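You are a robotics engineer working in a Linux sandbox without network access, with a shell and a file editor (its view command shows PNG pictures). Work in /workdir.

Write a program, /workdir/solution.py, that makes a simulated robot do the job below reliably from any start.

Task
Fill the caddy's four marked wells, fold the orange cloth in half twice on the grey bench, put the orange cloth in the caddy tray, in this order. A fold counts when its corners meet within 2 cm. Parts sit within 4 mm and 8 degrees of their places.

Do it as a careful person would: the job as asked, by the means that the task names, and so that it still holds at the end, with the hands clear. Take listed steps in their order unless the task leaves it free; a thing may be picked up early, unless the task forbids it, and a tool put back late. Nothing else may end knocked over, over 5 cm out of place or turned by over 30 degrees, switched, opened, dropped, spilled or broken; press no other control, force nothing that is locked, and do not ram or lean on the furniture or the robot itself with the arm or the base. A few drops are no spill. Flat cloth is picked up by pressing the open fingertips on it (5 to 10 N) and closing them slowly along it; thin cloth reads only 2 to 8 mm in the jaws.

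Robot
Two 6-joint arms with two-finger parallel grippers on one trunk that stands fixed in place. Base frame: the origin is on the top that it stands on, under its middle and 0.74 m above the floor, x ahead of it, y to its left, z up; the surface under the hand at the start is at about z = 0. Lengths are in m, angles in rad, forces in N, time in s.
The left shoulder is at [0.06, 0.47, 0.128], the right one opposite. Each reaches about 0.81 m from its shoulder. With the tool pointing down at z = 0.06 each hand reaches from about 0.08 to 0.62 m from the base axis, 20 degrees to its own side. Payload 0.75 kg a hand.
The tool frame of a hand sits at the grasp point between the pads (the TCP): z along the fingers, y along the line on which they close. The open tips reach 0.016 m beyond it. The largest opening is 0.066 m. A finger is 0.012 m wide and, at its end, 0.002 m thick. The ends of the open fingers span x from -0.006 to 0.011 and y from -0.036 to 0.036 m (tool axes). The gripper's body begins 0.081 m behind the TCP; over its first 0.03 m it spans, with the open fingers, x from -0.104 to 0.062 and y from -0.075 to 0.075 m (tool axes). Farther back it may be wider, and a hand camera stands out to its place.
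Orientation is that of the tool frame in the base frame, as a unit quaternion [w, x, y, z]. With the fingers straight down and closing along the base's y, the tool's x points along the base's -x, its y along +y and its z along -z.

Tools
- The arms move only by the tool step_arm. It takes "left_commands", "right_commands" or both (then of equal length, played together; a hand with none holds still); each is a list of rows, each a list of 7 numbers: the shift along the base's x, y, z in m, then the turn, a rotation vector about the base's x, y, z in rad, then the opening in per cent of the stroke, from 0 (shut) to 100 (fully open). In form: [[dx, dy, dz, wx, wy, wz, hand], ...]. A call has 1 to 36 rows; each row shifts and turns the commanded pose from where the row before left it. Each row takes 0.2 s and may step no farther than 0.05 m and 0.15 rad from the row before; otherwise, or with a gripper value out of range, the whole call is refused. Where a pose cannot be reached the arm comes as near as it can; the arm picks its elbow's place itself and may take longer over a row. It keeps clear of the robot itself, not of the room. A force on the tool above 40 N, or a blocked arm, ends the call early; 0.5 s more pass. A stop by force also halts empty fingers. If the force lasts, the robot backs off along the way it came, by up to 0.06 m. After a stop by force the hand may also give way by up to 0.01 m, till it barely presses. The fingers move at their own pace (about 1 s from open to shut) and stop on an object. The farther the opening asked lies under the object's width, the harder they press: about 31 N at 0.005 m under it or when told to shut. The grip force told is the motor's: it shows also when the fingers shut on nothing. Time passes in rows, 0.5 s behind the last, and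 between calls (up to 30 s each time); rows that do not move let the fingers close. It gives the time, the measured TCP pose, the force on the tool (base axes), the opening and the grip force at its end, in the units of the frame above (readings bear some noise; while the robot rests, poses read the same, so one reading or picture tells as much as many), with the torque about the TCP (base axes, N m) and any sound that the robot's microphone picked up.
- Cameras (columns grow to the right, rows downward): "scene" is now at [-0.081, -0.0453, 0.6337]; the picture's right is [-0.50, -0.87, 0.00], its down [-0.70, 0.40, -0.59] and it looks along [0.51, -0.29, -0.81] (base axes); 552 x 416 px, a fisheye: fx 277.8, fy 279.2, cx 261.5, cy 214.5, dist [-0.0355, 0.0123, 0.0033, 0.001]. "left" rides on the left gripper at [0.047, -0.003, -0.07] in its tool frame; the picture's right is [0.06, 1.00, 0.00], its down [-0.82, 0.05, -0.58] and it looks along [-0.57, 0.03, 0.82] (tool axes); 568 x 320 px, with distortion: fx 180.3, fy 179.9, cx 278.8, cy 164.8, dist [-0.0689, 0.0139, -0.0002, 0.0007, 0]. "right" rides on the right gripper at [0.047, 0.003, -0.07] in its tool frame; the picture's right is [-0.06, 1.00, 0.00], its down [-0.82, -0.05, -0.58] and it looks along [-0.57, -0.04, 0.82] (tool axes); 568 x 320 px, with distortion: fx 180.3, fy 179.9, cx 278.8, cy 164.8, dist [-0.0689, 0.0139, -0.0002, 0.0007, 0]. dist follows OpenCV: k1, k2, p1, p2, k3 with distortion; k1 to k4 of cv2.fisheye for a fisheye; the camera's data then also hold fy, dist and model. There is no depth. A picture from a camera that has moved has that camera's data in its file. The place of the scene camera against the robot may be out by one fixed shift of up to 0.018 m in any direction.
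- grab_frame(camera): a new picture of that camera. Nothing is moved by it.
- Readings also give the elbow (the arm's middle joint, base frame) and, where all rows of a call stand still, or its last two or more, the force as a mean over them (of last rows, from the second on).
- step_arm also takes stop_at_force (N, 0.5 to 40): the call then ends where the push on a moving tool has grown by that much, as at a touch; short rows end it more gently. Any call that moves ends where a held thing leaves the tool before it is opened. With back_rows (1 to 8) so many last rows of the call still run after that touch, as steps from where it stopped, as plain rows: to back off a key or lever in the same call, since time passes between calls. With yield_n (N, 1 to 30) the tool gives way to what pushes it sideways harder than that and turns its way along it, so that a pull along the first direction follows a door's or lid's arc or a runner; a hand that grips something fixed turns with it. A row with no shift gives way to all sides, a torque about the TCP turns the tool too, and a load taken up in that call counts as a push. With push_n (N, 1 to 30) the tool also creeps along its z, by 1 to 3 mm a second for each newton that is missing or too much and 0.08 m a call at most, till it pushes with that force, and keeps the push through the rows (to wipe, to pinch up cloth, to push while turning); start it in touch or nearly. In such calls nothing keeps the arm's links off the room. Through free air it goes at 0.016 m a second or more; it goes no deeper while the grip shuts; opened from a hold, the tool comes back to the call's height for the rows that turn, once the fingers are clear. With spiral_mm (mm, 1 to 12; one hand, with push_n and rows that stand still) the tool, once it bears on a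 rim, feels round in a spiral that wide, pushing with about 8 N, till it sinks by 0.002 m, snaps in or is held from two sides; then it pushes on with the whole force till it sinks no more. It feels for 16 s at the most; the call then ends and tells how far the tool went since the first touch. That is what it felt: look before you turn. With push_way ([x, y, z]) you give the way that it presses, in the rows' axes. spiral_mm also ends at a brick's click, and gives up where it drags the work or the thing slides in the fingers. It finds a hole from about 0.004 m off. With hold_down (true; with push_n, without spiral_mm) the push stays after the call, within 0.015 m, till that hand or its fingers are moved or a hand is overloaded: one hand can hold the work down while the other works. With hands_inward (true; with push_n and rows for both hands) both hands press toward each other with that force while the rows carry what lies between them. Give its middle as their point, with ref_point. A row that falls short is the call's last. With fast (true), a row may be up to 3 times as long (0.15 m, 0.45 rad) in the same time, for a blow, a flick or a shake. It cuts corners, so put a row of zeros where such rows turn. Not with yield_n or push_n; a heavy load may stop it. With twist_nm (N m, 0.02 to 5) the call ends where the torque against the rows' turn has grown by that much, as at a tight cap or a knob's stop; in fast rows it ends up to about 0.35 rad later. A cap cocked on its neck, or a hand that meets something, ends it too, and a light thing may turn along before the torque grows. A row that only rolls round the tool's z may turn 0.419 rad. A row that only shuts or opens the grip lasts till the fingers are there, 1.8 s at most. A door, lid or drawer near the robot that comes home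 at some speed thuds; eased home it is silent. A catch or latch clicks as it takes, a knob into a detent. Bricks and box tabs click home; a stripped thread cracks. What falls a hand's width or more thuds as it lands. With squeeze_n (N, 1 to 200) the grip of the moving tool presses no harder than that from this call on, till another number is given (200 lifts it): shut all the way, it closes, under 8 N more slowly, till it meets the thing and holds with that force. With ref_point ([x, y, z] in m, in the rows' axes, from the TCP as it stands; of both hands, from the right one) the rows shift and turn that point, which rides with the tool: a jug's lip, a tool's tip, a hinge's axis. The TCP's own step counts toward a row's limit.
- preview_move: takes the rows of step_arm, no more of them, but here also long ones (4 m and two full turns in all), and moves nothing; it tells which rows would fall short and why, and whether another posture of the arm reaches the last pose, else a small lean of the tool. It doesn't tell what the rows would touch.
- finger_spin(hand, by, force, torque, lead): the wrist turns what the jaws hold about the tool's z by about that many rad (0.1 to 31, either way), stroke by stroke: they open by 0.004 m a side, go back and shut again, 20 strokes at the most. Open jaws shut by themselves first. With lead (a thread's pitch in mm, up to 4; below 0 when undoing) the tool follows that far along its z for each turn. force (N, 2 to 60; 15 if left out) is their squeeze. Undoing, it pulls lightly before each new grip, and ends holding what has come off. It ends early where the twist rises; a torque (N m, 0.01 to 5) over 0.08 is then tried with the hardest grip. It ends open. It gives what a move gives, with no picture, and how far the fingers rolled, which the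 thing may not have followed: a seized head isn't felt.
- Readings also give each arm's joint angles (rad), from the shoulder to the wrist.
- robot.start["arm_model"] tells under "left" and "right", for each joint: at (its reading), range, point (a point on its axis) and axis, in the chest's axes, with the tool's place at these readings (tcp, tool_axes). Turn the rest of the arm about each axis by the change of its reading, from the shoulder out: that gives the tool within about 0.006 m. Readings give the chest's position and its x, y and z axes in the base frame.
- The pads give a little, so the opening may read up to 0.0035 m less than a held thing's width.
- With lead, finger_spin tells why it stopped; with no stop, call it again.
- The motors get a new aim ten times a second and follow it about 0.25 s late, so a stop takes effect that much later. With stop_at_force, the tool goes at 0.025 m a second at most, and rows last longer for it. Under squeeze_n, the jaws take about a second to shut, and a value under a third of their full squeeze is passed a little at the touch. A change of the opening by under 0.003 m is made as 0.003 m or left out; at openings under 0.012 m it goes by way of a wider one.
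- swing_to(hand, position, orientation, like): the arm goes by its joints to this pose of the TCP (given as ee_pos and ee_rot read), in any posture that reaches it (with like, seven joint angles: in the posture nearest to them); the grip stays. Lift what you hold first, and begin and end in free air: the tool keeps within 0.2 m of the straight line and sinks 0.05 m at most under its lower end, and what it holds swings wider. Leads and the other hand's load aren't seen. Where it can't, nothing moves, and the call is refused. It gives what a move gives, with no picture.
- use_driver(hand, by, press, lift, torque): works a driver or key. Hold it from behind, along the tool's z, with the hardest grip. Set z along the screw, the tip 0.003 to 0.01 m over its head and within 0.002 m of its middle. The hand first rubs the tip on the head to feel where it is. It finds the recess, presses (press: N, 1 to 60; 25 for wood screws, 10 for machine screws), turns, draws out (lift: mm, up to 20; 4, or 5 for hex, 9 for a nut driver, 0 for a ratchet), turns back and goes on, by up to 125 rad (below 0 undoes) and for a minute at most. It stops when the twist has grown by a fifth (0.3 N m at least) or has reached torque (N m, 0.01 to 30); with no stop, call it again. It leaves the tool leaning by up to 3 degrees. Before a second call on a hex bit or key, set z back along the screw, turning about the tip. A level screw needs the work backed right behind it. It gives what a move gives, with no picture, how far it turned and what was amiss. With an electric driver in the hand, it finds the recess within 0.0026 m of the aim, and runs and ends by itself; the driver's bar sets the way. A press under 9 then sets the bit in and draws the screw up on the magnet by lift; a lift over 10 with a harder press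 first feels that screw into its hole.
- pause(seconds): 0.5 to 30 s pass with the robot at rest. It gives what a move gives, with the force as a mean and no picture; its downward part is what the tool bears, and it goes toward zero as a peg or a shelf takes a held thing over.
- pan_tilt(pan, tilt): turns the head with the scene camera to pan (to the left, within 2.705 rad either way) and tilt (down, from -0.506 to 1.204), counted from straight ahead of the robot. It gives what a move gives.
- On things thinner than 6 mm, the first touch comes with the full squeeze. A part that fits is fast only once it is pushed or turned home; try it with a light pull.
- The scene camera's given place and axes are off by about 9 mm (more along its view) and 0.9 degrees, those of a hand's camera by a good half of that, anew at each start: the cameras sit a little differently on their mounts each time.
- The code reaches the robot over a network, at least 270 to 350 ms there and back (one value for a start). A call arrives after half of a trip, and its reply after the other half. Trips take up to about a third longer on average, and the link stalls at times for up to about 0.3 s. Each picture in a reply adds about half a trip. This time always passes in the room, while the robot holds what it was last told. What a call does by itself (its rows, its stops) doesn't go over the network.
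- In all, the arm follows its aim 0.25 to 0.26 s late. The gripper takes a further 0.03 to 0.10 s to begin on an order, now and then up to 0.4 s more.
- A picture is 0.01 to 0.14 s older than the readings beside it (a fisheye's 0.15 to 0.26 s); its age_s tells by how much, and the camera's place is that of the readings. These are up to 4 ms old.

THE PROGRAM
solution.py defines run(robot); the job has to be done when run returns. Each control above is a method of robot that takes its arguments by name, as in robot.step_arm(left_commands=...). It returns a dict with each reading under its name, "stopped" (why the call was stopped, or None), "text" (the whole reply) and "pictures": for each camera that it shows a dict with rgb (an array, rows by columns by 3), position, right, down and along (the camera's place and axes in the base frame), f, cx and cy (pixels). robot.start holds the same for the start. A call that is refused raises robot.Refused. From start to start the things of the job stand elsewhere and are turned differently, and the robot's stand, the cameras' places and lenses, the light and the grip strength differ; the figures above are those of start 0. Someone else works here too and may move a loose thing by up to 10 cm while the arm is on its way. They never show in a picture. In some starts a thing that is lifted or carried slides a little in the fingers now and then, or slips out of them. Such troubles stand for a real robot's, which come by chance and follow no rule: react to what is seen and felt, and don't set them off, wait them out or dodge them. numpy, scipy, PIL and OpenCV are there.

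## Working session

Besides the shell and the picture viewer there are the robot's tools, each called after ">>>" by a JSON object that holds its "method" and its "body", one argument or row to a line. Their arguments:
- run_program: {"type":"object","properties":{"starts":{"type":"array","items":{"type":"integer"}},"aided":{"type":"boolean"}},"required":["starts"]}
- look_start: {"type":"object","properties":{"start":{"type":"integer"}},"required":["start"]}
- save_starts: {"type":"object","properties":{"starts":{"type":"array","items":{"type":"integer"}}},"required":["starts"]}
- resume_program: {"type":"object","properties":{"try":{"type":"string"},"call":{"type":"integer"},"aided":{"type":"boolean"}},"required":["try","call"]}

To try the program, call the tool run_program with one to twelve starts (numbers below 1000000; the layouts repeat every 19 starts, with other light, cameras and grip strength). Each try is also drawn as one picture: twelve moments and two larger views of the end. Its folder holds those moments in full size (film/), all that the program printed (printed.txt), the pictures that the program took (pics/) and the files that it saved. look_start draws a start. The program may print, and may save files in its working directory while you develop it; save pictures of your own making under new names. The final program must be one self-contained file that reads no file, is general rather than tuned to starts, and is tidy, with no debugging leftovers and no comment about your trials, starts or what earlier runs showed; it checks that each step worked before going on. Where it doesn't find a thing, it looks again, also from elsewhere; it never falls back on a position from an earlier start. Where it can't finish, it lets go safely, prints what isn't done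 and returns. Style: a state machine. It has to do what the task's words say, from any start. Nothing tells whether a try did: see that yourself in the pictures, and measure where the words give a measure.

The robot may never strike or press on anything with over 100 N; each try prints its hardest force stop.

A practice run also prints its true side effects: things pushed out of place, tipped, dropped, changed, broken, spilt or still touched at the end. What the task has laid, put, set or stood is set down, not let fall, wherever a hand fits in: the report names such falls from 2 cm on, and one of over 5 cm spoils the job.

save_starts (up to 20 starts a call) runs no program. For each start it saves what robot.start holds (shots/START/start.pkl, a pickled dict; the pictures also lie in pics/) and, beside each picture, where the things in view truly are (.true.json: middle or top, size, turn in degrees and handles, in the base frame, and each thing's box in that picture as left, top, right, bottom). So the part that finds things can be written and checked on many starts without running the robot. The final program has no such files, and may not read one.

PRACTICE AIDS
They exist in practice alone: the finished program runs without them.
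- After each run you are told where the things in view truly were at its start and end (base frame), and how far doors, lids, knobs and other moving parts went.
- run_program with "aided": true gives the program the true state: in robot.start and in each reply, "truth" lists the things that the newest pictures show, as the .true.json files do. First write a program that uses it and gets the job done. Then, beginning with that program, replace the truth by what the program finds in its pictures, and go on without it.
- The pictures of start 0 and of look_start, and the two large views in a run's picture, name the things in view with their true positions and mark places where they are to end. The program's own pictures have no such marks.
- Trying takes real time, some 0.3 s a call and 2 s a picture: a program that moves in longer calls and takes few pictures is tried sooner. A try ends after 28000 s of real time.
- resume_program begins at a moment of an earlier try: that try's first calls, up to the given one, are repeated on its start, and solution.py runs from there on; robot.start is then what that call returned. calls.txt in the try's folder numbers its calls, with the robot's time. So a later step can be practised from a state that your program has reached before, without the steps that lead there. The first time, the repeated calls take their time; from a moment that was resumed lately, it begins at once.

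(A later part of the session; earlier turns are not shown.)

View /workdir/tmp/a.png

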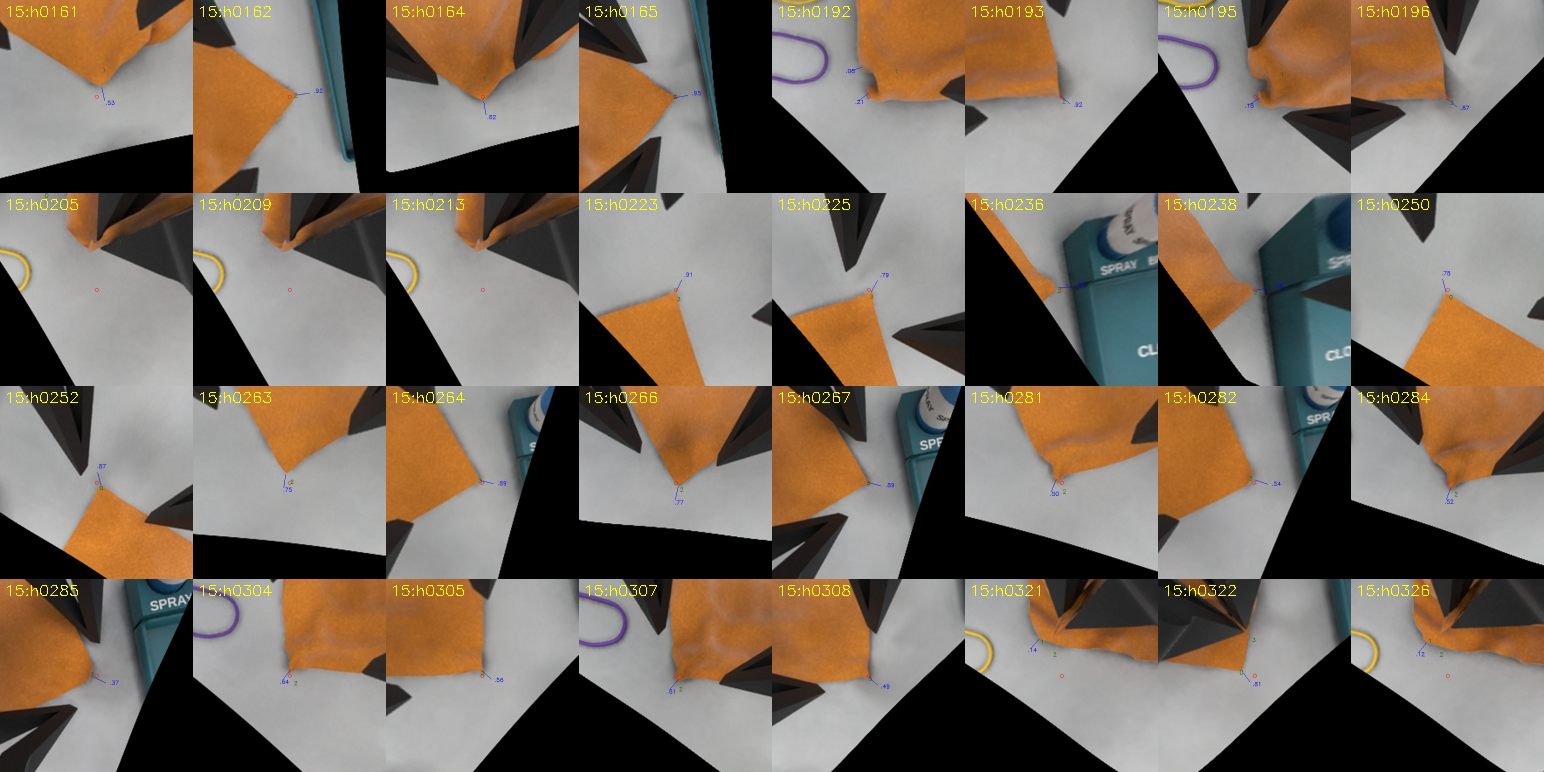

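```bash
cd /workdir && mkdir -p old && cp dev/p5_cloth.py old/p5_beak.py && cp dev/p9_fold.py old/p9_beak.py && grep -h "^#[0-9]* lane" runs/031_start*/log.txt | awk '{print $3, substr($4,1,5)}' | sort | uniq -c | sort -k3 | awk '{printf "%s:%s(%s) ", substr($2,1,5),$3,$1}' | cut -c1-900; echo; sed -n '/^class Caddy/,/^class [A-BD-Z]/p' dev/p2_vision.py | head -120
```

```text
0.165:0.174(1) 0.135:0.176(1) 0.13:0.177(4) 0.125:0.178(1) 0.13:0.178(2) 0.135:0.178(2) 0.165:0.183(1) 0.105:0.184(1) 0.115:0.184(1) 0.165:0.184(1) 0.12:0.184(3) 0.105:0.185(1) 0.11:0.185(1) 0.115:0.185(1) 0.12:0.185(1) 0.125:0.185(1) 0.165:0.185(2) 0.04:0.186(1) 0.11:0.186(1) 0.12:0.186(1) 0.12:0.187(1) 0.115:0.187(2) 0.165:0.187(2) 0.04:0.188(1) 0.06:0.188(1) 0.045:0.188(2) 0.05:0.189(1) 0.165:0.189(2) 0.165:0.190(1) 0.045:0.190(2) 0.04:0.190(4) 0.04:0.191(1) 0.165:0.191(1) 0.165:0.192(1) 0.165:0.193(1) 0.165:0.194(1) 0.165:0.195(1) 0.035:0.196(2) 0.165:0.196(2) 0.03:0.198(1) 0.035:0.198(1) 0.03:0.199(2) 0.035:0.199(2) 0.125:0.199(2) 0.03:0.200(1) 0.13:0.200(1) 0.03:0.201(1) 0.13:0.202(1) 0.125:0.203(2) 0.12:0.204(1) 0.13:0.204(1) 0.01:0.205(1) 0.135:0.205(1) 0.115:0.205(3) 0.125:0.205(3) 0.12:0.205(6) 0.125:0.206(1) 0.13:0.206(1) 0.11:0.206(2) 0.12:0.206(3) 0.11:0.207(1) 0.115:0.207(1

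class Caddy:
    """The caddy's pose. Its x runs along the wells, its y from the tray to the wells; the origin is on the bench."""

    HALF_X, HALF_Y, BLOCK_Y, TOP, WALL, FLOOR = 0.1, 0.1225, 0.0675, 0.028, 0.021, 0.004
    WELLS = np.array([[x, 0.0984, 0.028] for x in (-0.0742, -0.0252, 0.0209, 0.0731)])
    RADII = (0.0179, 0.0124, 0.0150, 0.0194)
    TRAY = np.array([0.0, -0.0275, 0.004])

    def __init__(self, origin, axes):
        self.origin, self.axes, self.yaw = origin, axes, bearing(axes[:, 0])

    def at(self, local):
        return self.origin + np.asarray(local) @ self.axes.T

    def local(self, points):
        return (points - self.origin) @ self.axes

    def seat(self, part):
        """The pose of a part that stands in its well."""
        return Pose(self.at(level(self.WELLS[part.well], self.FLOOR)), self.axes[:, 2])

    def mouth(self, view, part):
        """The pixels that show the inside of a part's well."""
        pixels = view.project(self.at(self.WELLS[part.well] + (self.RADII[part.well] + 0.003) * ring(16)))
        cover = np.zeros((view.height, view.width), np.uint8)
        return cv2.fillConvexPoly(cover, np.int32(hull(pixels.clip(-2000, 2000))), 1) > 0

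    def outline(self, z=0.0, margin=0.0):
        return self.at([[x * (self.HALF_X + margin), y * (self.HALF_Y + margin), z]
                        for x, y in ((-1, -1), (1, -1), (1, 1), (-1, 1))])

    @classmethod
    def search(cls, view, middle, yaws, spread):
        """Matches the teal outline and the dark wells from above; gives the fit (1 at best) and the caddy."""
        teal = view.mask("teal") & view.free
        if teal.sum() < 300:
            return 0.0, None
        wide, tight = Plan(middle, 0.18 + spread, 0.003, cls.TOP), Plan(middle, 0.18, 0.003, cls.TOP)
        body = wide.lay(view, 1.0 * teal - (view.mask("white") & view.free))
        dark = wide.lay(view, teal & (view.val < 0.6 * np.percentile(view.val[teal], 70)))
        best = (0.0, None)
        for yaw in yaws:
            guess = cls(level(middle), turn(yaw * UP))
            corners = np.vstack([guess.outline(), guess.outline(cls.TOP)])
            shape = tight.fill(hull(view.origin + (corners - view.origin) * (
                (cls.TOP - view.origin[2]) / (corners[:, 2:] - view.origin[2]))))
            wells = sum(tight.fill(guess.at(c + r * ring(20))) for c, r in zip(cls.WELLS, cls.RADII))
            score = (cv2.matchTemplate(body, np.float32(shape), cv2.TM_CCORR)
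                     + 3 * cv2.matchTemplate(dark, np.float32(wells - 0.05 * shape), cv2.TM_CCORR))
            _, top, _, cell = cv2.minMaxLoc(score / (shape.sum() + 3 * wells.sum()))
            if top > best[0]:
                best = (top, cls(level(wide.place(np.array(cell) + tight.size // 2)), guess.axes))
        return best

    def edges(self, eye):
        """Points on the top edges (own axes), the way that leads off each, and what is seen beyond it."""
        around = ring(36)
        points = [c + r * around for c, r in zip(self.WELLS, self.RADII)]
        away, beyond = [-around] * 4, ["well"] * 4 * len(around)
        x, y, block = self.HALF_X, self.HALF_Y, self.BLOCK_Y
        sides = [([-x, y], [x, y], self.TOP, 40), ([x, -y - 0.001], [-x, -y - 0.001], self.WALL, 14),
                 ([-x, block], [-x, y], self.TOP, 12), ([x, y], [x, block], self.TOP, 12),
                 ([-x, -y], [-x, 0.05], self.WALL, 14), ([x, 0.05], [x, -y], self.WALL, 14)]
        for a, b, z, count in sides:
            a, b = level(a, z), level(b, z)
            out = np.cross(UP, unit(b - a))
            if (eye - a) @ out < 0 or z == self.TOP:
                points.append(a + (b - a) * np.linspace(0.06, 0.94, count)[:, None])
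                away.append(np.tile(out, (count, 1)))
                beyond += ["bench" if (eye - a) @ out < 0 else "side"] * count
        return np.vstack(points), np.vstack(away), np.array(beyond)

    def match(self, view, reach):
        points, away, beyond = self.edges(self.local(view.origin))
        pixels, normals = view.normals(self.at(points), np.cross(UP, away) @ self.axes.T, away @ self.axes.T)
        teal, found, good = view.mask("teal", 0.7), pixels.copy(), np.zeros(len(points), bool)
        for kind, signal, least, behind, step in (("well", view.rgb[..., 1], 0.05, view.val < 0.6, 1.0),
                                                  ("bench", -view.rgb[..., 0], 0.1, view.mask("white"), 4.0),
                                                  ("side", view.rgb, 0.05, teal, 2.5)):
            these = beyond == kind
            if these.any():
                found[these], fall = view.snap(signal, pixels[these], normals[these], reach)
                good[these] = (fall > least) & view.holds(behind, found[these] + step * normals[these])
        good &= view.holds(teal, found - 2.5 * normals) & view.inside(pixels, 3)
        good &= view.holds(view.free, pixels) & view.holds(view.free, found + normals)
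        return points[good], found[good], normals[good]

    def fit(self, view, well, leeway):
        """Fits the edges, the given well being off by about leeway; gives the number that agree, and the caddy."""
        caddy, pivot = self, self.WELLS[well]
        for reach in (10, 7, 5, 3, 2) if leeway > 0.003 else (5, 3, 2):
            points, found, normals = caddy.match(view, reach)
            if len(points) < 8:
                return 0, self

            def moved(x):
                axes = turn(x[3:]) @ caddy.axes
                return Caddy(caddy.at(pivot) + x[:3] - axes @ pivot, axes)

            def misses(x):
                return ((view.project(moved(x).at(points)) - found) * normals).sum(1)

            def prior(x):
                other = moved(x)
                return np.r_[other.at(pivot) - self.at(pivot), 0.2 * turn_between(self.axes, other.axes)] / leeway

            shift = robust_fit(misses, prior, 6, reach)
            agree, caddy = (np.abs(misses(shift)) < 0.8).sum(), moved(shift)
        return agree, caddy
```

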